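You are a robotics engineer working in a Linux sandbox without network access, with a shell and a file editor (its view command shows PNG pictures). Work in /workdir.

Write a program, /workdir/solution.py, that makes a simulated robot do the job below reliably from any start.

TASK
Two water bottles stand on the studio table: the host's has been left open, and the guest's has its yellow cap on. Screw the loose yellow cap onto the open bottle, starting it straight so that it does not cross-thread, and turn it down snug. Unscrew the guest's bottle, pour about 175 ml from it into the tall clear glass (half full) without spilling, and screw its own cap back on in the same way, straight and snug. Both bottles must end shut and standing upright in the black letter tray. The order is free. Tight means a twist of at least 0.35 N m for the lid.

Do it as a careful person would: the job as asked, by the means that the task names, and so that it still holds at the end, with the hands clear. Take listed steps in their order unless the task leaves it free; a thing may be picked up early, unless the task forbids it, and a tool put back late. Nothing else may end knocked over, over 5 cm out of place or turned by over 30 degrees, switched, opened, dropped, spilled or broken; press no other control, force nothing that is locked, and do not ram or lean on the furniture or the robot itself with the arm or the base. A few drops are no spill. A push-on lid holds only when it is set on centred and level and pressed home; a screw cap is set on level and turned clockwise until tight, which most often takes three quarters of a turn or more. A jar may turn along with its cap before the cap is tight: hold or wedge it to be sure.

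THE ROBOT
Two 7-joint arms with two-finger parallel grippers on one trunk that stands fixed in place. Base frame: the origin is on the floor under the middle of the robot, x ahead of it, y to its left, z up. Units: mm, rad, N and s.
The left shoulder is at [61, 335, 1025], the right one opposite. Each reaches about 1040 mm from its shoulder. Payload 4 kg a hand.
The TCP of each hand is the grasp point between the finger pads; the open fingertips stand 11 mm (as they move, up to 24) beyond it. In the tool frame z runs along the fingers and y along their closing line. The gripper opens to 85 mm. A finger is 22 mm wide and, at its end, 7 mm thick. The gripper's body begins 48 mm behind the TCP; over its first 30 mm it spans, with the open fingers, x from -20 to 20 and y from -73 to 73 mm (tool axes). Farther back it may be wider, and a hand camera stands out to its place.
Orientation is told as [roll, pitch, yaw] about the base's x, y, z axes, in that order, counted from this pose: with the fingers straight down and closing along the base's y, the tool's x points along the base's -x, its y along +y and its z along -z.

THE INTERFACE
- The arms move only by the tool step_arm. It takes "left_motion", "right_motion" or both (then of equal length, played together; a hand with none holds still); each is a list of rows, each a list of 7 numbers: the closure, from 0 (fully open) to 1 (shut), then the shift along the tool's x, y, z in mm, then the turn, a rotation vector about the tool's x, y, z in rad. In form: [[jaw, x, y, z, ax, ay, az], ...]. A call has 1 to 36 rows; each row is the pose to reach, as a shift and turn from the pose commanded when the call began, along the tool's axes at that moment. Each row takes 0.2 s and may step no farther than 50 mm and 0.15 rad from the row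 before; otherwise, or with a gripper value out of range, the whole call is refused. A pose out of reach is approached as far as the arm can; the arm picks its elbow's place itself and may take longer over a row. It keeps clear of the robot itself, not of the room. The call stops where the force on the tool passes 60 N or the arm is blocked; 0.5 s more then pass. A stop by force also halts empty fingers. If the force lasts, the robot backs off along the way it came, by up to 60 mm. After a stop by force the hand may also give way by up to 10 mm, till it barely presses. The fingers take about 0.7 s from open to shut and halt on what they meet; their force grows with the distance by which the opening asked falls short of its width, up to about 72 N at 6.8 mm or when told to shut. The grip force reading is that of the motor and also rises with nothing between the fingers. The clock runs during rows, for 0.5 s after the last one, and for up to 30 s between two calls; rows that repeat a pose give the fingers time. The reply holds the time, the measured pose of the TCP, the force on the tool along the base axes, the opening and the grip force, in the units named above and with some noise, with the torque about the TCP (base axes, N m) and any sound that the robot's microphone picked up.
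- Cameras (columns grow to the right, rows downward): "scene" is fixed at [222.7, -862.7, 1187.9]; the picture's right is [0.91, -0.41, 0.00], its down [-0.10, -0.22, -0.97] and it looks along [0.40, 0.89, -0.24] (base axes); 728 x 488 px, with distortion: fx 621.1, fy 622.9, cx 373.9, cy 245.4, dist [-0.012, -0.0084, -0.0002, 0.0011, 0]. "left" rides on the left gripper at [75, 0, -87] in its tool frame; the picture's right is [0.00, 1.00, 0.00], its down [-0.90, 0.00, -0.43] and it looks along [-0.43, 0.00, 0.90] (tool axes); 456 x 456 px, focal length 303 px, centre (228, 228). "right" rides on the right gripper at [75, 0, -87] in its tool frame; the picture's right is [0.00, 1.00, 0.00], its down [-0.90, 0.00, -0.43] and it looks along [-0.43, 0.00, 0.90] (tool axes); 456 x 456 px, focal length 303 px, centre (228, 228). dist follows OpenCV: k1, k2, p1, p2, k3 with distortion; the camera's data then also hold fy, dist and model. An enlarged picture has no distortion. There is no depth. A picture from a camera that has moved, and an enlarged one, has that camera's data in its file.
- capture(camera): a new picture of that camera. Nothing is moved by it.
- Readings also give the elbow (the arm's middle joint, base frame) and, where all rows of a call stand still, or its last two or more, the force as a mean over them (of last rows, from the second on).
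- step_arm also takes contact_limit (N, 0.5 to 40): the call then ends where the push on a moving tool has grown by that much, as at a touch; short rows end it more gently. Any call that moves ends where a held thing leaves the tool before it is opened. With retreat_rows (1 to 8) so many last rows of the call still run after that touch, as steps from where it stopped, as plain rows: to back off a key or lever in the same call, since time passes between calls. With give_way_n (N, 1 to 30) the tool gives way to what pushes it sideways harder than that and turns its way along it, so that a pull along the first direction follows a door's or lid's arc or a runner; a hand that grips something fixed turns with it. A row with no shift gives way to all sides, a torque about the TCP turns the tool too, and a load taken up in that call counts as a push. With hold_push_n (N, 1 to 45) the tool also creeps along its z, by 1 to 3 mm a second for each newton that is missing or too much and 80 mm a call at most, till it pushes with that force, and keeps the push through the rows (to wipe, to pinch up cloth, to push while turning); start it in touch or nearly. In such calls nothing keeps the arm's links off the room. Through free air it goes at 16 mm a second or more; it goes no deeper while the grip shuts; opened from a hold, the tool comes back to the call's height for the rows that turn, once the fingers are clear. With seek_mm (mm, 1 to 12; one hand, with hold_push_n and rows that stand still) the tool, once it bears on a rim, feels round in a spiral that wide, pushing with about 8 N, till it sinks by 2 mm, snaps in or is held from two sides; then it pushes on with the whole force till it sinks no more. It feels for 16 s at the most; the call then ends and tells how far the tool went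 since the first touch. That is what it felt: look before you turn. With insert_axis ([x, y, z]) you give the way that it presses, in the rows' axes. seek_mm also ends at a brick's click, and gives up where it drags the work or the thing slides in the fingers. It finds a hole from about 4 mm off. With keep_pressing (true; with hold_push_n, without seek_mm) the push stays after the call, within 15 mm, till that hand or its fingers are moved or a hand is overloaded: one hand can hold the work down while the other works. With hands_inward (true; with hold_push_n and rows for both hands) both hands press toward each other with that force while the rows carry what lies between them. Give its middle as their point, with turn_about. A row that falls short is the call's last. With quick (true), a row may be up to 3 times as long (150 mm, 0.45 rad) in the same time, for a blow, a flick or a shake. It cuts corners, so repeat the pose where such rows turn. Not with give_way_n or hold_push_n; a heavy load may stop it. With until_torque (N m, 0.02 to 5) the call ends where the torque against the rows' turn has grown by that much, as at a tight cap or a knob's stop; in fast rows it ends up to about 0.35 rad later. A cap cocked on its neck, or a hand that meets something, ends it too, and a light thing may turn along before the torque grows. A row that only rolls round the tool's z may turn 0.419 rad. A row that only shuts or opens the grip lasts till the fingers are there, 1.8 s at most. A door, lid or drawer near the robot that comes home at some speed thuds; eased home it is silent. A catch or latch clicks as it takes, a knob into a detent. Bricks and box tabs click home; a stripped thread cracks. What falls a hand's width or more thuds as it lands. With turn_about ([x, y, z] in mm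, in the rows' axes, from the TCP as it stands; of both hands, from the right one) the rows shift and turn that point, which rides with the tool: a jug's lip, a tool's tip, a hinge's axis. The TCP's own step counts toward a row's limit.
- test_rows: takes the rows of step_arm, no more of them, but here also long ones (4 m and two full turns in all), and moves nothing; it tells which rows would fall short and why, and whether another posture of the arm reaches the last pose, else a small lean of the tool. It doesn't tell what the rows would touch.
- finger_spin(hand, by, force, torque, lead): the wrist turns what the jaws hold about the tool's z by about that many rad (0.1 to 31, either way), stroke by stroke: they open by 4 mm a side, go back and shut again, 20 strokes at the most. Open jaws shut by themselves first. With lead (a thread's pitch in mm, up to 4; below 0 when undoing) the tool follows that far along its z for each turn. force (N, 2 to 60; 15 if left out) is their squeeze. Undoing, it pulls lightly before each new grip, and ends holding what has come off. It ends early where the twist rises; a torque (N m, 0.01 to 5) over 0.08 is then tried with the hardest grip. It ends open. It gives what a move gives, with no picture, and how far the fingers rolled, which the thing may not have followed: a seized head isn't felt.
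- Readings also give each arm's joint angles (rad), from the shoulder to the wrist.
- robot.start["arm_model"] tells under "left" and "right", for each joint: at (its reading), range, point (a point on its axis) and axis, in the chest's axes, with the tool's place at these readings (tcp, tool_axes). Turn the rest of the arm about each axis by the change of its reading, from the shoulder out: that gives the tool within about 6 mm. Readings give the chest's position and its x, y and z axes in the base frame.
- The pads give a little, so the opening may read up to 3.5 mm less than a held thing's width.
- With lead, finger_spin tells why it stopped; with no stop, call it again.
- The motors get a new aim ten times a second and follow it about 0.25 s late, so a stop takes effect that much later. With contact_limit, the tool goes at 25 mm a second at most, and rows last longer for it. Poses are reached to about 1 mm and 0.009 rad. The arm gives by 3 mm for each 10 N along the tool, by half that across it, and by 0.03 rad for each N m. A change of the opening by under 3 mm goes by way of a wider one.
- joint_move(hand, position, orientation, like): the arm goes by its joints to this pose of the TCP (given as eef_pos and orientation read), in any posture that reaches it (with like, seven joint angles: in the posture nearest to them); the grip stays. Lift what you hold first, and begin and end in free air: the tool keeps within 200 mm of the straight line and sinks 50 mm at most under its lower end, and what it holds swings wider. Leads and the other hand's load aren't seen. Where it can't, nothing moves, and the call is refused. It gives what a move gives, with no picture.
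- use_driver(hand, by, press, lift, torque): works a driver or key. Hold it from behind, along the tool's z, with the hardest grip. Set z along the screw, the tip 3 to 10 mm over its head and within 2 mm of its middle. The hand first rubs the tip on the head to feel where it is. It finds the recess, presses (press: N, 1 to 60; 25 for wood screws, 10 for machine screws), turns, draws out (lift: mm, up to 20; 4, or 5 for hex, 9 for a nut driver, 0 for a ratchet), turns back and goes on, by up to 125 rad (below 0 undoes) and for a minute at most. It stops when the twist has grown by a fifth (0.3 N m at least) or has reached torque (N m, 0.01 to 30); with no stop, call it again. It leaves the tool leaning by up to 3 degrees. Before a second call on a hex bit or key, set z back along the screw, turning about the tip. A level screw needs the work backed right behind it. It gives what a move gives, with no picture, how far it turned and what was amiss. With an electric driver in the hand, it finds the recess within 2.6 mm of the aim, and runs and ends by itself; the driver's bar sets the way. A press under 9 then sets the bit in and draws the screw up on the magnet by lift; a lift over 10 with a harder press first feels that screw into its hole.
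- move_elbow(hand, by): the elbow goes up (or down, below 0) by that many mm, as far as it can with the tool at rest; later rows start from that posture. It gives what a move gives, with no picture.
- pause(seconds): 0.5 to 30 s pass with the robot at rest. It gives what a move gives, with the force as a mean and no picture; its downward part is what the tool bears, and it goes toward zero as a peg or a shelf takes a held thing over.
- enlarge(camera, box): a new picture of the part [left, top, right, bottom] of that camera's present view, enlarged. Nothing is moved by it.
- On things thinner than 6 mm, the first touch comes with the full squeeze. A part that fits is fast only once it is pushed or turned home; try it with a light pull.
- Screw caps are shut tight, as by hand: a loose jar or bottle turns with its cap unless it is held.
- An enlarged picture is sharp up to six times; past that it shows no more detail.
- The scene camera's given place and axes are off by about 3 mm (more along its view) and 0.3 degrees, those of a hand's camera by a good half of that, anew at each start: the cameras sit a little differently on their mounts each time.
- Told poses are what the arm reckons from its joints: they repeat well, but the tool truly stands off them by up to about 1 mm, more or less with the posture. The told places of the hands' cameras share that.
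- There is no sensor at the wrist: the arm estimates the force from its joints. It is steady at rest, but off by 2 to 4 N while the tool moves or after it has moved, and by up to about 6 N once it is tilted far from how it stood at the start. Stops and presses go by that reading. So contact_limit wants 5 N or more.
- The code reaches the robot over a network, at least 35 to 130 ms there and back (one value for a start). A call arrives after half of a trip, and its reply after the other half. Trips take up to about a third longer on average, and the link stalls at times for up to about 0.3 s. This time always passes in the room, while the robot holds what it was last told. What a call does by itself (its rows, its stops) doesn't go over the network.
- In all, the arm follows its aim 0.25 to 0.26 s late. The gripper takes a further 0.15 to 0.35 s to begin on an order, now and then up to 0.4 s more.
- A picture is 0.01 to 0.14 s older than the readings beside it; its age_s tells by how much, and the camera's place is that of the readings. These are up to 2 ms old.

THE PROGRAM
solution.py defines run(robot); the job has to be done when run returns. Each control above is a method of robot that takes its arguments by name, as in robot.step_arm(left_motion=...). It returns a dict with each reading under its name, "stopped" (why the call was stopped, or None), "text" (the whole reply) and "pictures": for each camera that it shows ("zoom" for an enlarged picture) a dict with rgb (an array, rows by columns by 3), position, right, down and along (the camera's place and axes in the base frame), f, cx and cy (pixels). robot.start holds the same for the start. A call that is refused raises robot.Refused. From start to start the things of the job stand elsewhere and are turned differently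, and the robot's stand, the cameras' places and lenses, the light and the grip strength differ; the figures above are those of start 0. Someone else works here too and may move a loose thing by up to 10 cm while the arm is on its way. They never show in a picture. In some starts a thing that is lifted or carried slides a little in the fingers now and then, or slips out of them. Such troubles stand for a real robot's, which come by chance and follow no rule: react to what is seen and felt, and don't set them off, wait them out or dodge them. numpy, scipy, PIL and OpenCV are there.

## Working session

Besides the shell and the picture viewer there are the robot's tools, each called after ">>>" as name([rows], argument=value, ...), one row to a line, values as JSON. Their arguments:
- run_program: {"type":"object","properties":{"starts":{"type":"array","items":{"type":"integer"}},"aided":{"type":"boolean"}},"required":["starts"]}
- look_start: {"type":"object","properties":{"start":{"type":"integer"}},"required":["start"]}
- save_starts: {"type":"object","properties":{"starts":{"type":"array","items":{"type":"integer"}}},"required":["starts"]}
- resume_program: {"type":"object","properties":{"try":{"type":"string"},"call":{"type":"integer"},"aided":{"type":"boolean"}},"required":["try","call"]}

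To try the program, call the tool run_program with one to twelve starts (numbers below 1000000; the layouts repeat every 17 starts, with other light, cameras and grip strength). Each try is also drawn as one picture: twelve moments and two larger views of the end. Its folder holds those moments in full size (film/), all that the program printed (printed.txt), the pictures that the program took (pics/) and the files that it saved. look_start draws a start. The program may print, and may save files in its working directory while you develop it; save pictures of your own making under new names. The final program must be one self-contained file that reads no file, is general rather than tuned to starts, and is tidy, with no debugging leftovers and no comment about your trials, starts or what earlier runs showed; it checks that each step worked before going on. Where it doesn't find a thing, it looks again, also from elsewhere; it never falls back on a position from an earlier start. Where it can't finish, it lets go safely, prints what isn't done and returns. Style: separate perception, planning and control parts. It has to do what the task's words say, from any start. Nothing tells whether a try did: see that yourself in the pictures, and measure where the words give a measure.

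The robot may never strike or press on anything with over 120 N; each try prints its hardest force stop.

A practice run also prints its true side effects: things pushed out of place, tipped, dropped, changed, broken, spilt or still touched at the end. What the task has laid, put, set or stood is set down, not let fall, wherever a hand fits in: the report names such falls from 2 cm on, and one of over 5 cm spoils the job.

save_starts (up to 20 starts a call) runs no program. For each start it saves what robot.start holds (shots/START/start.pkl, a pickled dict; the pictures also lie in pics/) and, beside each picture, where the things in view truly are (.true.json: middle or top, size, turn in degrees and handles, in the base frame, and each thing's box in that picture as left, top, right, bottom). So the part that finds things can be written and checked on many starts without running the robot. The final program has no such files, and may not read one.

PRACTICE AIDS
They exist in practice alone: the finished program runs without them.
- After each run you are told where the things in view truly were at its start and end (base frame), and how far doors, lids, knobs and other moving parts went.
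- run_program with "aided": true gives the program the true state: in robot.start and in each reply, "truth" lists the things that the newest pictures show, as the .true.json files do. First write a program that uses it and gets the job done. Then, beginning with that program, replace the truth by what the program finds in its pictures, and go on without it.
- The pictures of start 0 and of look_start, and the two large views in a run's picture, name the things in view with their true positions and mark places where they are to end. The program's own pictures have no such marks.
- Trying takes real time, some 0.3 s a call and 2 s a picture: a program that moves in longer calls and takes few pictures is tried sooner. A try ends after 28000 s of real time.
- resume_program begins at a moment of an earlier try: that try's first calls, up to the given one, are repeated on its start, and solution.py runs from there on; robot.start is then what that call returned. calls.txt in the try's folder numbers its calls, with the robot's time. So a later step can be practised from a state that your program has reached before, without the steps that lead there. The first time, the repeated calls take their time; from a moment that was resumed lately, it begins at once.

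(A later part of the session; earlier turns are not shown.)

```bash
cd /workdir; ls; wc -l src/*; mkdir -p old/src_018; cp src/* old/src_018/ 2>/dev/null; cat src/p0*.py src/p1*.py src/p2*.py
```

```text
dev
old
pics
runs
shots
solution.py
src
start0
summ.py
   70 src/p0_head.py
   64 src/p1_view.py
  177 src/p2_yellow.py
  201 src/p3_edges.py
  321 src/p4_plan.py
  344 src/p5_hand.py
  645 src/p6_job.py
 1822 total
"""Cap the host's bottle, pour the guest half a glass and leave both bottles shut in the tray.

The left hand holds, carries and pours; the right hand works the caps and watches the glass.
Lengths are in mm and angles in rad, in the robot's base frame unless a name says otherwise.
"""
from dataclasses import dataclass
from functools import cached_property
from itertools import product

import cv2
import numpy as np
from scipy.ndimage import gaussian_filter, gaussian_filter1d, maximum_filter
from scipy.optimize import least_squares
from scipy.spatial.transform import Rotation

deg = np.radians
UP = np.array([0.0, 0.0, 1.0])

# Sizes of the things; heights count from a thing's foot.
TABLE = 750.0
TRAY_FLOOR = TABLE + 4.0
TRAY_HALF = np.array([127.5, 172.5])
TRAY_WALL = 65.0
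BOTTLE_RADIUS = 32.0
BOTTLE_HEIGHT = 216.0
MOUTH_HEIGHT = 213.0
MOUTH_RADIUS = 11.0
CAP_SEAT = 203.0
CAP_RADIUS = 15.65
CAP_HEIGHT = 13.0
GLASS_RADIUS = 31.5
GLASS_BORE = 29.3
GLASS_HEIGHT = 150.0
GLASS_FLOOR = 13.0

# Outlines of the yellow parts, as (radius, height) circles.
CAP = ((CAP_RADIUS, 0.0), (CAP_RADIUS, 10.5), (14.3, CAP_HEIGHT))
OPEN_NECK = ((15.8, 197.3), (15.8, 201.5))
SHUT_NECK = OPEN_NECK + tuple((r, CAP_SEAT + z) for r, z in CAP)
THREAD = ((14.6, 202.5), (14.6, MOUTH_HEIGHT + 0.5))


class Trouble(Exception):
    """A step did not work and could not be put right."""


def unit(v):
    return np.asarray(v, float) / np.linalg.norm(v)


def heading(yaw):
    return np.array([np.cos(yaw), np.sin(yaw), 0.0])


def turn(axis, angle):
    return Rotation.from_rotvec(np.asarray(axis, float) * angle).as_matrix()


def at_height(point, z):
    return np.array([point[0], point[1], z], float)


def gap(a, b):
    """Horizontal distance between two points."""
    return float(np.hypot(a[0] - b[0], a[1] - b[1]))


def circle(count):
    angles = np.linspace(0, 2 * np.pi, count, endpoint=False)
    return np.column_stack([np.cos(angles), np.sin(angles), np.zeros(count)])


# ---------------------------------------------------------------- perception

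class View:
    """One picture of a hand camera, with its geometry."""

    def __init__(self, picture, eye=None, axes=None):
        self.rgb = np.asarray(picture["rgb"], np.float32)
        self.eye = np.asarray(picture["position"], float) if eye is None else eye
        told = np.array([picture[k] for k in ("right", "down", "along")], float)
        self.axes = told if axes is None else axes
        self.f = float(picture["f"])
        self.centre = np.array([picture["cx"], picture["cy"]], float) - 0.5
        self.size = np.array(self.rgb.shape[1::-1])

    def project(self, points):
        local = (points - self.eye) @ self.axes.T
        return self.centre + self.f * local[..., :2] / np.maximum(local[..., 2:], 1e-3)

    def scale(self, point):
        """Pixels to the mm at a point."""
        return self.f / max((point - self.eye) @ self.axes[2], 1e-3)

    def on_level(self, pixel, z):
        """Where a pixel's ray meets the level z, or None."""
        ray = np.append((pixel - self.centre) / self.f, 1.0) @ self.axes
        reach = (z - self.eye[2]) / ray[2]
        return self.eye + reach * ray if reach > 0 else None

    def shows(self, pixels, margin=1):
        return np.all((pixels >= margin) & (pixels <= self.size - 1 - margin), axis=-1)

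    @staticmethod
    def sample(image, pixels):
        grid = pixels.reshape(-1, pixels.shape[-2], 2).astype(np.float32)
        values = cv2.remap(image, grid, None, cv2.INTER_LINEAR, borderMode=cv2.BORDER_REPLICATE)
        return values.reshape(pixels.shape[:-1] + image.shape[2:])

    @cached_property
    def balanced(self):
        """The picture with its colour cast taken out."""
        pixels = self.rgb[::3, ::3].reshape(-1, 3)
        top, low = pixels.max(1), pixels.min(1)
        plain = pixels[(top < 235) & (low > 25) & (low > 0.6 * top)]
        if len(plain) < 100:
            return self.rgb
        return self.rgb / np.median(plain / plain.mean(1, keepdims=True), axis=0)

    @cached_property
    def yellow(self):
        red, green, blue = cv2.split(cv2.GaussianBlur(self.balanced, (0, 0), 0.7))
        return np.minimum(red, green) - blue

    @cached_property
    def yellow_mask(self):
        red, green, _ = cv2.split(self.balanced)
        return ((self.yellow > 14 + 0.07 * np.maximum(red, green))
                & (red > 0.78 * green) & (green > 0.62 * red))

    @cached_property
    def tone(self):
        """Log brightness: its contrasts do not depend on the exposure."""
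        return np.log(self.rgb.mean(2) + 20)


def shape_points(shape, foot, axes=np.eye(3)):
    rim = circle(96)
    return foot + np.vstack([r * rim + z * UP for r, z in shape]) @ axes.T


def shape_middle(shape):
    return (shape[0][1] + shape[-1][1]) / 2


def hull_of(pixels):
    return cv2.convexHull(pixels.astype(np.float32))


def shared_area(hull, other):
    return cv2.intersectConvexConvex(hull, other)[0]


def outline(pixels, count=120):
    """Points round the hull of some pixels, closer together in its bends, and their outward normals."""
    hull = hull_of(pixels)[:, 0].astype(float)
    sides = np.roll(hull, -1, 0) - hull
    lengths = np.linalg.norm(sides, axis=1)
    tangents = sides / lengths[:, None]
    weights = lengths * np.where(lengths > 0.03 * lengths.sum(), 2, 1)
    ends = np.cumsum(weights)
    along = (np.arange(count) + 0.5) / count * ends[-1]
    index = np.searchsorted(ends, along)
    points = hull[index] + sides[index] * (1 + (along - ends[index]) / weights[index])[:, None]
    normals = tangents[index, ::-1] * [1, -1]
    return points, normals * np.sign(np.sum(normals * (points - hull.mean(0)), 1))[:, None]


def visible_outline(view, shape, foot, axes):
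    """A shape's outline without what lies behind the clear neck of an open bottle."""
    points, normals = outline(view.project(shape_points(shape, foot, axes)))
    if shape is not OPEN_NECK:
        return points, normals
    neck = hull_of(view.project(shape_points(THREAD, foot, axes)))
    free = [cv2.pointPolygonTest(neck, tuple(point), False) < 0 for point in points]
    return points[free], normals[free]


def rough_shifts(view, shape, foot, axes, reach):
    """For each of some zooms, the shift in the shape's axes that lays its outline best on the yellow."""
    centre = foot + shape_middle(shape) * axes[:, 2]
    scale = view.scale(centre)
    points, normals = visible_outline(view, shape, foot, axes)
    down, across = np.gradient(cv2.GaussianBlur(view.yellow, (0, 0), max(1.0, 0.45 * scale)))
    slopes = np.dstack([across, down])
    steps = np.arange(-reach, reach + 0.1, 0.7) * scale
    shifts = np.stack(np.meshgrid(steps, steps), -1).reshape(-1, 1, 2)
    middle = view.project(centre)
    for zoom in (0.9, 0.95, 1.0, 1.05, 1.1):
        pixels = middle + zoom * (points - middle) + shifts
        fall = -np.sum(view.sample(slopes, pixels) * normals, -1) * view.shows(pixels)
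        shift = shifts[np.tanh(fall * scale / 60).mean(1).argmax(), 0]
        moved = view.eye + (centre + shift @ view.axes[:2] / scale - view.eye) / zoom
        yield np.linalg.solve(axes, moved - centre)


def yellow_edges(view, points, normals, reach):
    """Where the yellow ends along each normal: the pixels, and which of them are clear edges."""
    steps = np.arange(-reach - 3, reach + 3.25, 0.5)
    lines = points[:, None] + steps[:, None] * normals[:, None]
    fall = -gaussian_filter1d(view.sample(view.yellow, lines), 2.0, axis=1, order=1) * 2
    best = fall[:, 6:-6].argmax(1) + 6
    before, peak, after = (fall[np.arange(len(best)), best + k] for k in (-1, 0, 1))
    bend = np.minimum(before - 2 * peak + after, -1e-6)
    offset = steps[best] + 0.5 * np.clip(0.5 * (before - after) / bend, -1, 1)
    edges = points + offset[:, None] * normals
    return edges, (peak > 4) & (peak >= np.maximum(before, after)) & view.shows(edges, 2)


def refine_fit(view, shape, foot, axes, shift, leeway):
    """Fit a shifted shape to the edges next to it; returns a merit, the foot and its support."""
    def placed(state):
        return foot + axes @ state[:3]

    def misfit(state):
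        pixels = view.project(shape_points(shape, placed(state), axes))
        return ((pixels @ normals.T).max(0) - np.sum(edges * normals, 1)) / scale + state[3]

    def residuals(step):
        errors = misfit(state + step)
        softened = errors / np.hypot(1, errors / reach * 2) / max(0.15, 0.8 / scale)
        return np.append(softened, (state + step) / loose)

    scale = view.scale(foot + shape_middle(shape) * axes[:, 2])
    state = np.append(shift, 0.0)   # the shift, and how much the edges make the shape look smaller
    loose = np.append(leeway, 0.04 + 0.2 / scale)
    for reach in (1.6, 1.0, 0.7):
        points, normals = visible_outline(view, shape, placed(state), axes)
        edges, clear = yellow_edges(view, points, normals, max(2.0, reach * scale))
        if clear.sum() < 20:
            return 0.0, foot, 0.0
        edges, normals = edges[clear], normals[clear]
        state = state + least_squares(residuals, np.zeros(4), x_scale=[2, 2, 2, 0.1], max_nfev=15).x
    errors = np.abs(misfit(state)) / max(0.4, 1.5 / scale)
    share = (abs(state[3]) < 0.5) / max(view.shows(points, 2).sum(), 35)
    merit = share * np.exp(-2 * errors ** 2).sum() - 0.004 * np.sum((state / loose) ** 2)
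    return merit, placed(state), share * np.sum(errors < 1)


def fit_yellow(view, shape, foot, axes=np.eye(3), leeway=(50, 50, 2)):
    """Fit a shape's outline to the yellow near `foot`; `leeway` is the doubt along each of its axes.

    Returns the fitted foot and its support: the share of the outline that lies on edges.
    """
    fits = [refine_fit(view, shape, foot, axes, shift, leeway)
            for shift in rough_shifts(view, shape, foot, axes, 14)]
    return max(fits, key=lambda fit: fit[0])[1:]


def fit_held(view, shape, foot, axes):
    """The foot of a held thing that may have slid from `foot`, or None if it is not seen."""
    free = 1.0 if shape is OPEN_NECK else 0.66  # the share of its outline that no pad darkens
    seen, support, leeway = None, 0.62 * free, (50, 50, 12)
    for drop in (0, 8, -6, 20, 40):
        fit = fit_yellow(view, shape, foot - drop * axes[:, 2], axes, leeway)
        if fit[1] > support:
            seen, support = fit
        if support > 0.8 * free:
            break
    if shape is OPEN_NECK:  # a glint on the ring can pass for a slide, so a tie counts as none
        _, near, near_support = refine_fit(view, shape, foot, axes, np.zeros(3), leeway)
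        if near_support > max(support - 0.1, 0.62):
            return near
    return seen


def looks_hollow(view, top):
    """Whether a flat cap, whose upper face lies round `top`, shows a bright rim with shade inside."""
    away = np.arctan2(*(top - view.eye)[1::-1])
    arc = np.array([heading(away + angle) for angle in np.linspace(-1.3, 1.3, 40)])
    rim, inside = (np.median(view.sample(view.tone, view.project(top + r * arc))) for r in (14.0, 11.8))
    return rim - inside > 0.14


def fit_fallen_cap(view, place, least_support):
    """The spot under a cap that lies in any way near `place`, and its axis; or None."""
    foot, support = fit_yellow(view, CAP, place)
    top = foot + CAP_HEIGHT * UP
    fits = [(support, foot, -UP if looks_hollow(view, top) else UP)]
    for yaw in deg(np.arange(0, 180, 10)) if support < 0.8 else ():
        axes = np.column_stack([UP, heading(yaw - np.pi / 2), heading(yaw)])
        offset = axes @ [CAP_RADIUS, 0, -CAP_HEIGHT / 2]
        foot, support = fit_yellow(view, CAP, place + offset, axes, (2, 50, 50))
        fits.append((support, foot - offset, heading(yaw)))
    support, foot, axis = max(fits, key=lambda fit: fit[0])
    return (foot, axis) if support > least_support and abs(foot[2] - place[2]) < 10 else None


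def yellow_candidates(view, shape, bottles):
    """Feet of the yellow patches that have about the shape's outline and are no neck of `bottles`."""
    mask = cv2.morphologyEx(view.yellow_mask.astype(np.uint8), cv2.MORPH_CLOSE, np.ones((3, 3)))
    necks = [hull_of(view.project(shape_points(SHUT_NECK, foot))) for foot in bottles]
    found = []
    for contour in cv2.findContours(mask, cv2.RETR_EXTERNAL, cv2.CHAIN_APPROX_NONE)[0]:
        patch, hull = contour[:, 0].astype(float), hull_of(contour)
        middle = view.on_level((patch.min(0) + patch.max(0)) / 2, TABLE + shape_middle(shape))
        if len(patch) < 14 or middle is None or any(shared_area(neck, hull) > 0 for neck in necks):
            continue
        foot = at_height(middle, TABLE)
        model = hull_of(view.project(shape_points(shape, foot)))
        shared = shared_area(model, hull)
        overlap = shared / max(cv2.contourArea(model) + cv2.contourArea(hull) - shared, 1.0)
        if overlap > 0.35:
            found.append((overlap, foot))
    return [foot for _, foot in sorted(found, key=lambda item: -item[0])]


def yellow_on_top(view, foot):
    """Whether a bottle's mouth is covered by yellow."""
    top = view.project(foot + MOUTH_HEIGHT * UP + np.vstack([r * circle(12) for r in (2, 5, 8)]))
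    return view.sample(view.yellow_mask.astype(np.float32), top).mean() > 0.8
```

```bash
cd /workdir; cat src/p3*.py
```

```text
class Ground:
    """A grid over a part of the table, on which pictures are laid out at chosen heights."""

    def __init__(self, low, high, pitch):
        self.pitch = pitch
        self.points = np.stack(np.meshgrid(*(np.arange(a, b, pitch) for a, b in zip(low, high))), -1)

    def lines(self, view, z):
        """The direction of the edges at the level z (doubled angle, complex), and where it is seen."""
        pixels = view.project(np.dstack([self.points, np.full(self.points.shape[:2], z)]))
        seen = view.shows(pixels, 2)
        grain = max(0.6, 0.6 / (view.scale(at_height(self.points.mean((0, 1)), z)) * self.pitch))
        flat = cv2.GaussianBlur(view.sample(view.tone, pixels), (0, 0), min(grain, 1.0))
        down, across = np.gradient(flat)
        slope = (across + 1j * down) ** 2
        power = cv2.GaussianBlur(np.abs(slope), (0, 0), 1.2)
        floor = 2 * np.median(power[seen]) if seen.any() else 1.0
        parts = [cv2.GaussianBlur(part, (0, 0), 1.2) * seen / (power + floor + 1e-9)
                 for part in (slope.real, slope.imag)]
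        return parts[0] + 1j * parts[1], seen

    def match(self, lines, seen, points, normals):
        """For each place: how well edges run along a figure set there, and how much of it is seen."""
        cells = np.round(points[:, :2] / self.pitch).astype(int)
        half = np.abs(cells).max()
        kernels = np.zeros((3, 2 * half + 1, 2 * half + 1), np.float32)
        doubled = (normals[:, 0] + 1j * normals[:, 1]) ** 2
        for kernel, weights in zip(kernels, (doubled.real, doubled.imag, np.ones(len(cells)))):
            np.add.at(kernel, (cells[:, 1] + half, cells[:, 0] + half), weights / len(cells))
        real, imag, share = (cv2.filter2D(image.astype(np.float32), -1, kernel, borderType=0)
                             for image, kernel in zip((lines.real, lines.imag, seen), kernels))
        return real + imag, share

    def peaks(self, score, count, apart):
        tops = np.argwhere(score == maximum_filter(score, int(apart / self.pitch) * 2 + 1))
        tops = sorted(map(tuple, tops), key=lambda cell: -score[cell])[:count]
        return [(float(score[cell]), at_height(self.points[cell], TABLE)) for cell in tops]


def glass_candidates(views, low, high, pitch):
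    """Places where a glass's rim and floor circles are both drawn, best first, with their scores."""
    ground = Ground(np.subtract(low, 40), np.add(high, 40), pitch)
    ring = circle(240)
    scores = []
    for radius, height in ((GLASS_RADIUS - 0.8, GLASS_HEIGHT), (GLASS_BORE - 1.0, GLASS_FLOOR)):
        total, share = np.sum([ground.match(*ground.lines(view, TABLE + height), radius * ring, ring)
                               for view in views], axis=0)
        scores.append(np.maximum(total, 0) / np.maximum(share, min(len(views), 2)))
    rim, floor = scores
    return ground.peaks(np.sqrt(rim * maximum_filter(floor, 5)), 6, 25)


def locate_glass(view, near, reach):
    """The foot of the glass in an enlarged view, if it stands within `reach` of `near`."""
    score, foot = glass_candidates([view], near[:2] - reach, near[:2] + reach, 0.8)[0]
    return foot if score > 0.3 else None


def level_lines(patch):
    """How clearly a level edge runs through each point of a patch whose rows are heights."""
    rise, run = (gaussian_filter((gaussian_filter(patch, (1.5, 2.5, 0), order) ** 2).sum(2), (1.5, 1))
                 for order in ((1, 0, 0), (0, 1, 0)))
    return np.maximum(rise - 4 * run, 0) / (rise + 4 * run + 3 * np.median(rise) + 1e-6)


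def water_level(before, view, glass, expected):
    """The height near `expected` at which a new line runs round the glass's bore, or None."""
    heights = np.arange(GLASS_FLOOR - 5, GLASS_HEIGHT - 30, 0.5)
    away, score = np.arctan2(*(glass - view.eye)[1::-1]), 1.0
    for side in (away, away + np.pi):
        arc = np.array([heading(side + angle) for angle in np.linspace(-1.1, 1.1, 130)])
        pixels = view.project(glass + GLASS_BORE * arc + heights[:, None, None] * UP)
        new, old = (level_lines(np.log(seen.sample(seen.rgb, pixels) + 20)) for seen in (view, before))
        score = score * np.sqrt(gaussian_filter1d(np.maximum(new - old, 0).mean(1), 1.5))
    best = np.argmax(score / (1 + ((heights - expected) / 10) ** 2))
    return float(heights[best]) if score[best] > 0.1 and abs(heights[best] - expected) < 22 else None


@dataclass
class Tray:
    """The letter tray; its open end lies toward its own -y."""
    centre: np.ndarray
    yaw: float

    def place(self, x, y, z=TRAY_FLOOR):
        return at_height(self.centre + turn(UP, self.yaw) @ [x, y, 0.0], z)

    def local(self, points):
        return ((points - self.centre) @ turn(UP, self.yaw))[..., :2]

    def contains(self, point, margin=0.0):
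        return bool(np.all(np.abs(self.local(point)) < TRAY_HALF - margin))

    def walls(self):
        """Points along everything that stands at full height, the stubs at the open end included."""
        stubs = [[side * (TRAY_HALF[0] - inset), -TRAY_HALF[1], 0.0]
                 for side in (-1, 1) for inset in (12, 24, 36)]
        points = np.vstack([tray_figure(0.0, False)[0][::4], stubs])
        return self.centre + points @ turn(UP, self.yaw).T


def tray_figure(yaw, closed):
    """Points and normals of the tray's three walls and, if `closed`, of its front edge."""
    sides = [(1, 0), (-1, 0), (0, 1)] + [(0, -1)] * closed
    points, normals = [], []
    for side in np.array(sides):
        along = side[::-1] * TRAY_HALF
        for step in np.linspace(-1, 1, int(np.abs(along).sum())):
            points.append([*(side * (TRAY_HALF - 1.5) + step * along), 0.0])
            normals.append([*side, 0.0])
    frame = turn(UP, yaw).T
    return np.array(points) @ frame, np.array(normals) @ frame


def locate_tray(views, low, high, yaws):
    """The tray pose whose wall tops and floor are drawn best, or None if none is drawn well."""
    ground = Ground(low, high, 2.5)
    layers = []
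    for height, closed in ((TABLE + TRAY_WALL, False), (TRAY_FLOOR, True)):
        lines, seen = np.sum([ground.lines(view, height) for view in views], axis=0)
        layers.append((lines / np.maximum(seen.real, 1), seen.real > 0, closed))
    best = (0.42, None)
    for yaw in yaws:
        score = sum(ground.match(lines, seen, *tray_figure(yaw, closed))[0]
                    for lines, seen, closed in layers) / 2
        cell = np.unravel_index(score.argmax(), score.shape)
        if score[cell] > best[0]:
            best = (float(score[cell]), Tray(at_height(ground.points[cell], TABLE), yaw))
    return best[1]


CAMERA_PLACE = np.array([75.0, 0.0, -87.0])
CAMERA_DIP = deg(25.5)
CAMERA_AXES = np.array([[0, 1, 0], [-1, 0, 0], [0, 0, 1]]) @ turn([0, 1, 0], CAMERA_DIP)


class Eye:
    """The camera of one hand; `place` is where it sits in the tool's axes."""

    def __init__(self, robot, hand):
        self.robot, self.hand = robot, hand
        self.place = CAMERA_PLACE.copy()
        self.model = self.wide()

    @property
    def position(self):
        return self.hand.position + self.hand.frame @ self.place

    def wide(self):
        return View(self.robot.capture(camera=self.hand.side)["pictures"][self.hand.side])

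    def enlarged(self, point, span):
        """An enlarged picture, `span` mm wide, round a point in the tool's axes; None if out of sight."""
        local = CAMERA_AXES @ (point - self.place)
        size, f = self.model.size, self.model.f
        pixel = self.model.centre + f * local[:2] / max(local[2], 1e-3)
        if local[2] < 20 or not self.model.shows(pixel, 0):
            return None
        half = int(np.clip(span / 2 * f / local[2], size.min() / 12, size.min() / 2))
        corner = np.clip(pixel.astype(int) - half, 0, size - 2 * half)
        box = [int(v) for v in (*corner, *(corner + 2 * half))]
        return self.robot.enlarge(camera=self.hand.side, box=box)["pictures"]["zoom"]

    def close(self, point, span):
        """An enlarged view round a point, or None; it is placed by the readings that steer the hand."""
        hand = self.hand
        hand.settle()
        picture = self.enlarged(hand.frame.T @ (point - hand.position), span)
        return picture and View(picture, self.position)

    def close_in_hand(self, point, span):
        """The same for a point in the tool's axes, as a view in those axes."""
        picture = self.enlarged(point, span)
        return picture and View(picture, self.place, CAMERA_AXES)

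    def measure(self, shape, foot, check_top=False):
        """The exact foot of an upright yellow part that stands at about `foot`, or None.

        With `check_top`, a bottle must also be capped just when the shape is.
        """
        view = self.close(foot + shape_middle(shape) * UP, 64)
        if view is None:
            return None
        seen, support = fit_yellow(view, shape, foot)
        if support < 0.6 or abs(seen[2] - foot[2]) > (20 if shape is OPEN_NECK else 10):
            return None
        if check_top and shape is not CAP and yellow_on_top(view, seen) != (shape is SHUT_NECK):
            return None
        return seen

    def measure_fallen_cap(self, place, least_support):
        """The exact spot under a cap that lies at about `place`, and its axis; or None."""
        view = self.close(place + CAP_HEIGHT / 2 * UP, 64)
        return view and fit_fallen_cap(view, place, least_support)

    def measure_glass(self, foot, reach=25):
        """The exact foot of a glass that stands at about `foot`, or None."""
        view = self.close(foot + GLASS_HEIGHT / 2 * UP, 190)
        return view and locate_glass(view, foot, reach)
```

```bash
cd /workdir; cat src/p4*.py
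```

```text
# ---------------------------------------------------------------- planning

SHOULDERS = {"left": np.array([61.0, 335.0, 1025.0]), "right": np.array([61.0, -335.0, 1025.0])}
UPPER_ARM, FOREARM, HAND_LENGTH = 420.8, 314.3, 309.5
JOINT_LIMITS = np.array([3.05, 2.2, 3.05, 2.53, 3.05, 2.04, 3.05])

SAFE_HEIGHT = 1100.0
BODY_GRIP = 115.0       # TCP over the bottle's foot when the body is held
CAP_GRIP = 26.0         # TCP over the cap's lower edge when the cap is held
HOVER = 70.0            # how far above a grip from the top the hand looks
STAND_OFF = 75.0        # how far behind a grip from the side the hand looks
HOLD_PITCH = deg(12)
FINGERTIP = 24.0        # how far the nearly shut fingers reach beyond the TCP
LOW_CARRY = TABLE + 35
HIGH_CARRY = TABLE + TRAY_WALL + 22
POUR_CARRY = TABLE + GLASS_HEIGHT + 25
READY_TILT = deg(55)    # no water runs yet
MOST_TILT = deg(86)
POUR_LEVEL = GLASS_FLOOR + 175e3 / (np.pi * GLASS_BORE ** 2)
# The tilt of a full bottle in degrees, and the level in the glass at which it stops running.
POUR_CURVE = np.array([(68, 13), (74, 25), (77, 35), (80, 51), (82, 64), (84, 81), (86, 100)])


def side_frame(yaw, pitch):
    """Tool axes with the fingers toward `yaw` and `pitch` below level, the camera on top."""
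    along = np.cos(pitch) * heading(yaw) - np.sin(pitch) * UP
    across = heading(yaw - np.pi / 2)
    return np.column_stack([np.cross(across, along), across, along])


def top_frame(yaw):
    return side_frame(yaw, np.pi / 2)


def upright(yaw):
    """Axes of an upright thing that share their y with a hand that heads toward `yaw`."""
    return turn(UP, yaw + np.pi)


def bearing(start, end):
    return float(np.arctan2(end[1] - start[1], end[0] - start[0]))


def wrap(angle):
    return (angle + np.pi) % (2 * np.pi) - np.pi


def posture(side, position, frame):
    """Joint angles that reach a pose with the elbow up."""
    arm = position - HAND_LENGTH * frame[:, 2] - SHOULDERS[side]
    swing = np.arctan2(arm[1], arm[0])
    bend = np.arccos(np.clip((arm @ arm - UPPER_ARM ** 2 - FOREARM ** 2)
                             / (2 * UPPER_ARM * FOREARM), -1, 1))
    lift = (np.arctan2(np.hypot(*arm[:2]), arm[2])
            - np.arctan2(FOREARM * np.sin(bend), UPPER_ARM + FOREARM * np.cos(bend)))
    wrist = (turn(UP, swing) @ turn([0, 1, 0], lift + bend)).T @ frame @ np.diag([-1, -1, 1])
    twist, flex = np.arctan2(wrist[1, 2], wrist[0, 2]), np.arccos(np.clip(wrist[2, 2], -1, 1))
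    roll = np.arctan2(wrist[2, 1], -wrist[2, 0])
    if abs(twist) > np.pi / 2 or (side == "left" and frame[2, 2] > -0.4):
        twist, flex, roll = wrap(twist + np.pi), -flex, wrap(roll + np.pi)
    sign = 1 if side == "left" else -1
    return np.array([-sign * swing, lift, 0, bend, sign * twist, flex, sign * roll])


def slack(side, poses):
    """The least room that any joint has left in any of the poses."""
    angles = np.array([posture(side, *pose) for pose in poses])
    return min((JOINT_LIMITS - np.abs(angles)).min(), angles[:, 3].min() - 0.2)


def room(points, radii, obstacles):
    """The least horizontal distance between some discs and the bottles or glass at `obstacles`."""
    if not len(obstacles):
        return np.inf
    apart = np.linalg.norm(np.asarray(points)[:, None, :2] - np.array(obstacles)[:, :2], axis=2)
    return float((apart.min(1) - radii).min()) - BOTTLE_RADIUS


def hand_room(grip, yaw, obstacles, stand_off=0.0):
    """Room round the left hand, wrist and forearm when they hold a bottle from the side."""
    back = np.arange(0, HAND_LENGTH + stand_off, 20)
    hand = grip - back[:, None] * heading(yaw)
    forearm = hand[-1] + np.array([[40], [80], [120]]) * heading(bearing(hand[-1], SHOULDERS["left"]))
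    radii = np.append(np.where(back < 100 + stand_off, 72, 52), [50, 45, 35])
    return room(np.vstack([hand, forearm]), radii, obstacles)


def strain(joint_slack, free_room):
    """What a plan costs for coming near the joints' limits or other things; inf if it cannot go."""
    if joint_slack < 0.02 or free_room < 8:
        return np.inf
    return 4 * max(0, 1 - joint_slack / 0.3) ** 2 + 4 * max(0, 1 - free_room / 70) ** 2


def cheapest(options, what):
    cost, choice = min(options, key=lambda option: option[0], default=(np.inf, None))
    if cost == np.inf:
        raise Trouble(f"no way to {what}")
    return choice


def hold_poses(foot, yaw):
    """The left hand's poses above, before and round a bottle's body."""
    grip, frame = foot + BODY_GRIP * UP, side_frame(yaw, HOLD_PITCH)
    before = grip - STAND_OFF * heading(yaw) + 25 * UP
    return (at_height(before, SAFE_HEIGHT), frame), (before, frame), (grip, frame)


def hold_options(foot, obstacles):
    for yaw in deg(np.arange(-90, -19, 5)):
        poses = hold_poses(foot, yaw)
        level = (at_height(poses[1][0], 960), poses[1][1])
        cost = strain(slack("left", (*poses, level)), hand_room(foot, yaw, obstacles, STAND_OFF))
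        yield cost + 0.3 * abs(yaw - bearing(SHOULDERS["left"], foot)), yaw


def plan_hold(foot, obstacles):
    """The heading from which the left hand best holds a bottle."""
    return cheapest(hold_options(foot, obstacles), "hold the bottle")


def top_slack(side, foot, heights):
    frame = top_frame(bearing(SHOULDERS[side], foot))
    return slack(side, [(at_height(foot, z), frame) for z in heights])


def overhead(side, point, frame):
    """A pose at the safe height over a point; the hand leans outward if its reach asks for that."""
    axis = heading(bearing(SHOULDERS[side], point) - np.pi / 2)
    poses = [(at_height(point, SAFE_HEIGHT), turn(axis, lean) @ frame) for lean in deg([0, 10, 20, 30])]
    return next((pose for pose in poses if slack(side, [pose]) > 0.02), poses[0])


def plan_spot(tray, wish, obstacles, lying):
    """A place in the tray, near `wish`, at which both hands can work on a bottle; and the heading."""
    options = []
    for x, y in product(range(-50, 51, 25), range(-100, 101, 25)):
        foot = tray.place(x, y)
        cost = strain(top_slack("right", foot, (980, SAFE_HEIGHT)), room([foot], 75, obstacles + lying))
        if cost < np.inf:
            hold, yaw = min(hold_options(foot, obstacles))
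            options.append((cost + hold + gap((x, y), wish) / 60, (foot, yaw)))
    return cheapest(options, "work on the bottle in the tray")


def trace(corners, step):
    """Evenly spaced points along a line with corners."""
    corners = np.array(corners, float)
    ends = np.append(0, np.cumsum(np.linalg.norm(np.diff(corners, axis=0), axis=1)))
    along = np.linspace(0, ends[-1], int(ends[-1] / step) + 2)
    return np.column_stack([np.interp(along, ends, column) for column in corners.T])


def plan_route(start, goal, yaws, tray, obstacles, from_side):
    """Corners of the way that a bottle's foot takes: as low as it can be, and on the robot's side."""
    far = max(start[0], goal[0]) + 10
    vias = product(np.arange(far, tray.centre[0] - 180, -30),
                   np.arange(min(start[1], goal[1]) - 30, max(start[1], goal[1]) + 60, 30))
    walls, options = tray.walls(), []
    for via in [[], *([at_height(point, TABLE)] for point in vias)]:
        corners = [at_height(point, TABLE) for point in (start, *via, goal)]
        points = trace(corners, 15)
        free, joints = room(points, BOTTLE_RADIUS, obstacles), 1.0
        if from_side:
            stages = list(zip(points, np.linspace(*yaws, len(points))))[::4]
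            free = min(free, *(hand_room(point, yaw, obstacles) for point, yaw in stages))
            joints = slack("left", [hold_poses(at_height(point, HIGH_CARRY), yaw)[2]
                                    for point, yaw in stages])
        low = room(points, 0, walls) > 22
        length = sum(gap(a, b) for a, b in zip(corners, corners[1:]))
        options.append((strain(joints, free) + length / 100 + 2 * (not low),
                        [at_height(point, LOW_CARRY if low else HIGH_CARRY) for point in corners]))
    return cheapest(options, "carry the bottle")


def cap_pick_options(side, foot, tray, obstacles):
    ahead = bearing(SHOULDERS[side], foot)
    body = np.array([[0, 0, 0], [75, 0, 0], [-30, 0, 0], [0, 40, 0], [0, -40, 0]])
    fingers = np.array([[0, y, 0] for y in (-36, -18, 0, 18, 36)])
    for yaw in ahead + deg(np.arange(-150, 151, 15)):
        frame = turn(UP, yaw).T
        free = min(room(foot + body @ frame, np.array([46, 32, 32, 25, 25]), obstacles),
                   room(foot + fingers @ frame, 12 - BOTTLE_RADIUS, tray.walls()))
        yield strain(np.inf, free + 6) + 0.2 * abs(yaw - ahead), yaw


def plan_cap_pick(side, foot, tray, obstacles):
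    """The heading at which a hand has most room round a cap that lies at `foot`."""
    return cheapest(cap_pick_options(side, foot, tray, obstacles), "reach the cap")


def plan_handover(tray, obstacles):
    """A place in the tray at which the left hand can lay a cap for the right, and its heading there."""
    options = []
    for x, y in product(range(-75, 76, 25), range(-125, 126, 25)):
        place = tray.place(x, y)
        joints = min(top_slack(side, place, [SAFE_HEIGHT]) for side in SHOULDERS)
        cost, yaw = min(cap_pick_options("left", place, tray, obstacles))
        options.append((cost + strain(joints, np.inf), (place, yaw)))
    return cheapest(options, "pass the cap to the right hand")


def plan_topple(foot, axis, tray, obstacles):
    """The way in which shut fingers push a cap over that stands on its edge."""
    def free(point):
        return min(room([point], 40, obstacles), room([point], 8 - BOTTLE_RADIUS, tray.walls()))

    return cheapest([(strain(np.inf, free(foot - 26 * way)), way) for way in (axis, -axis)], "topple the cap")


def quarter_turn(centre, yaw, ends_flat):
    """Poses that roll a cap by a quarter turn round its `centre`, the fingertips clear of the table."""
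    held = np.array([-6.5 if ends_flat else 5.5, 0.0, FINGERTIP - 2.5])
    frames = [side_frame(yaw, pitch) for pitch in deg(np.linspace(125, 35, 16))]
    return [(centre - frame @ held, frame) for frame in frames]


def plan_turn_over(near, tray, obstacles):
    """The place and heading at which the right hand has most room to turn a cap over."""
    options = []
    for x, y, yaw in product((0, 25, 50), (0, -25, -50), deg(np.arange(70, 121, 10))):
        place = near + [x, y, 0]
        low = place + np.array([[-80], [0], [60], [120]]) * heading(yaw)
        free = min(room(low, 50, obstacles), room(low, 25 - BOTTLE_RADIUS, tray.walls()))
        cost = strain(slack("right", quarter_turn(place, yaw, True)), free)
        options.append((cost + gap(place, near) / 50, (place, yaw)))
    return cheapest(options, "turn the cap over")


def pour_pose(load, glass, yaw, tilt):
    """The hand's pose that tilts its bottle over the glass with the lip as low as is safe."""
    forward = heading(yaw + np.pi / 2)
    profile = trace([(MOUTH_RADIUS, MOUTH_HEIGHT), (14, 211), (17, 196), (14, 188),
                     (BOTTLE_RADIUS, 128), (BOTTLE_RADIUS, 0)], 2)
    out, up = (profile - profile[0]).T
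    angle = max(tilt, READY_TILT)
    ahead = 3 + out * np.cos(angle) + up * np.sin(angle)
    drop = out * np.sin(angle) - up * np.cos(angle)
    near_rim = np.minimum(ahead + GLASS_RADIUS + 7, 0) * 4
    lip_z = max((drop + near_rim).max() + TABLE + GLASS_HEIGHT + 9, drop.max() + HIGH_CARRY - 5)
    lip = load.foot + load.axes @ [0, -MOUTH_RADIUS, MOUTH_HEIGHT]

    def frame(angle):
        return turn(heading(yaw), -angle) @ upright(yaw) @ load.axes.T

    position = at_height(glass + 3 * forward, lip_z) - frame(angle) @ lip
    early = max(0.0, 1 - tilt / READY_TILT)
    position[2] += early * (POUR_CARRY - (frame(0) @ load.foot)[2] - position[2])
    return position, frame(tilt)


def flight_options(start, goal, obstacles):
    """Ways between two (foot, heading) stages for a bottle that is held high from the side."""
    for share, turned, out in product((0.5, 0.0, 1.0), (0.5, 0.0, 1.0), (0, 30, 60)):
        via = (start[0] + share * (goal[0] - start[0]) + [out, 0, 0],
               start[1] + turned * (goal[1] - start[1]))
        stages = [(a[0] + k * (b[0] - a[0]), a[1] + k * (b[1] - a[1]))
                  for a, b in ((start, via), (via, goal)) for k in (0.2, 0.4, 0.6, 0.8, 1.0)]
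        joints = slack("left", [hold_poses(*stage)[2] for stage in stages[:-1]])
        free = room([foot for foot, _ in stages], BOTTLE_RADIUS, obstacles)
        yield strain(joints, free) + out / 60 + abs(share - turned), (via, goal)


def plan_flight(start, goal, obstacles):
    return cheapest(flight_options(start, goal, obstacles), "carry the bottle across")


def plan_pour(load, glass, start, obstacles):
    """The stages that bring a bottle beside the glass; the last has the heading at which to pour."""
    options = []
    for yaw in deg(np.arange(-115, -24, 5)):
        poses = [pour_pose(load, glass, yaw, tilt) for tilt in np.linspace(0, MOST_TILT, 7)]
        position, frame = poses[0]
        body = glass - np.array([[60], [120], [180]]) * heading(yaw + np.pi / 2)
        free = min(room(body, BOTTLE_RADIUS, obstacles), hand_room(position, yaw, obstacles))
        cost = strain(slack("left", poses), free) + abs(yaw - deg(-65))
        if cost < np.inf:
            ways = flight_options(start, (position + frame @ load.foot, yaw), obstacles)
            options += [(cost + way, stages) for way, stages in ways]
    return cheapest(options, "pour")


def tilt_for(level):
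    return deg(np.interp(level, *POUR_CURVE.T[::-1]))


def level_at(tilt):
    return np.interp(np.degrees(tilt), *POUR_CURVE.T)


def aim(position, target, above_axis=0.0):
    """A pose from which the hand's camera shows a target, that angle above its picture's middle."""
    yaw, pitch = bearing(position, target), 0.0
    for _ in range(3):
        eye = position + side_frame(yaw, pitch) @ CAMERA_PLACE
        pitch = np.arctan2(eye[2] - target[2], gap(eye, target)) - CAMERA_DIP + above_axis
    return position, side_frame(yaw, pitch)


def glass_watch_pose(glass, spot, tray):
    """Where the right hand watches the glass, past the cap that it holds and clear of the left."""
    x = min(glass[0] + 60, tray.centre[0] + 70)
    return aim(np.array([x, spot[1] - 210, SAFE_HEIGHT]), glass + GLASS_HEIGHT / 2 * UP, deg(14))


def lookouts(side):
    """Poses from which a hand's camera sees its half of the table; the later ones are spares."""
    sign = 1 if side == "left" else -1
    places = [(370, 130, -10, 55), (370, 420, 0, 55), (330, 280, 0, 45), (400, 620, 5, 55),
              (480, 400, 0, 65), (480, 130, -10, 65)]
    return [(np.array([x, sign * y, 1190.0]), side_frame(sign * deg(yaw), deg(pitch)))
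            for x, y, yaw, pitch in places]


def rest_pose(side, tray):
    """A pose out of the other hand's way; the right hand has the tray in view from there."""
    if side == "left":
        return np.array([330.0, 520.0, 1230.0]), side_frame(0, deg(55))
    return aim(np.array([320.0, -300.0, 1290.0]), tray.centre, deg(17))
```

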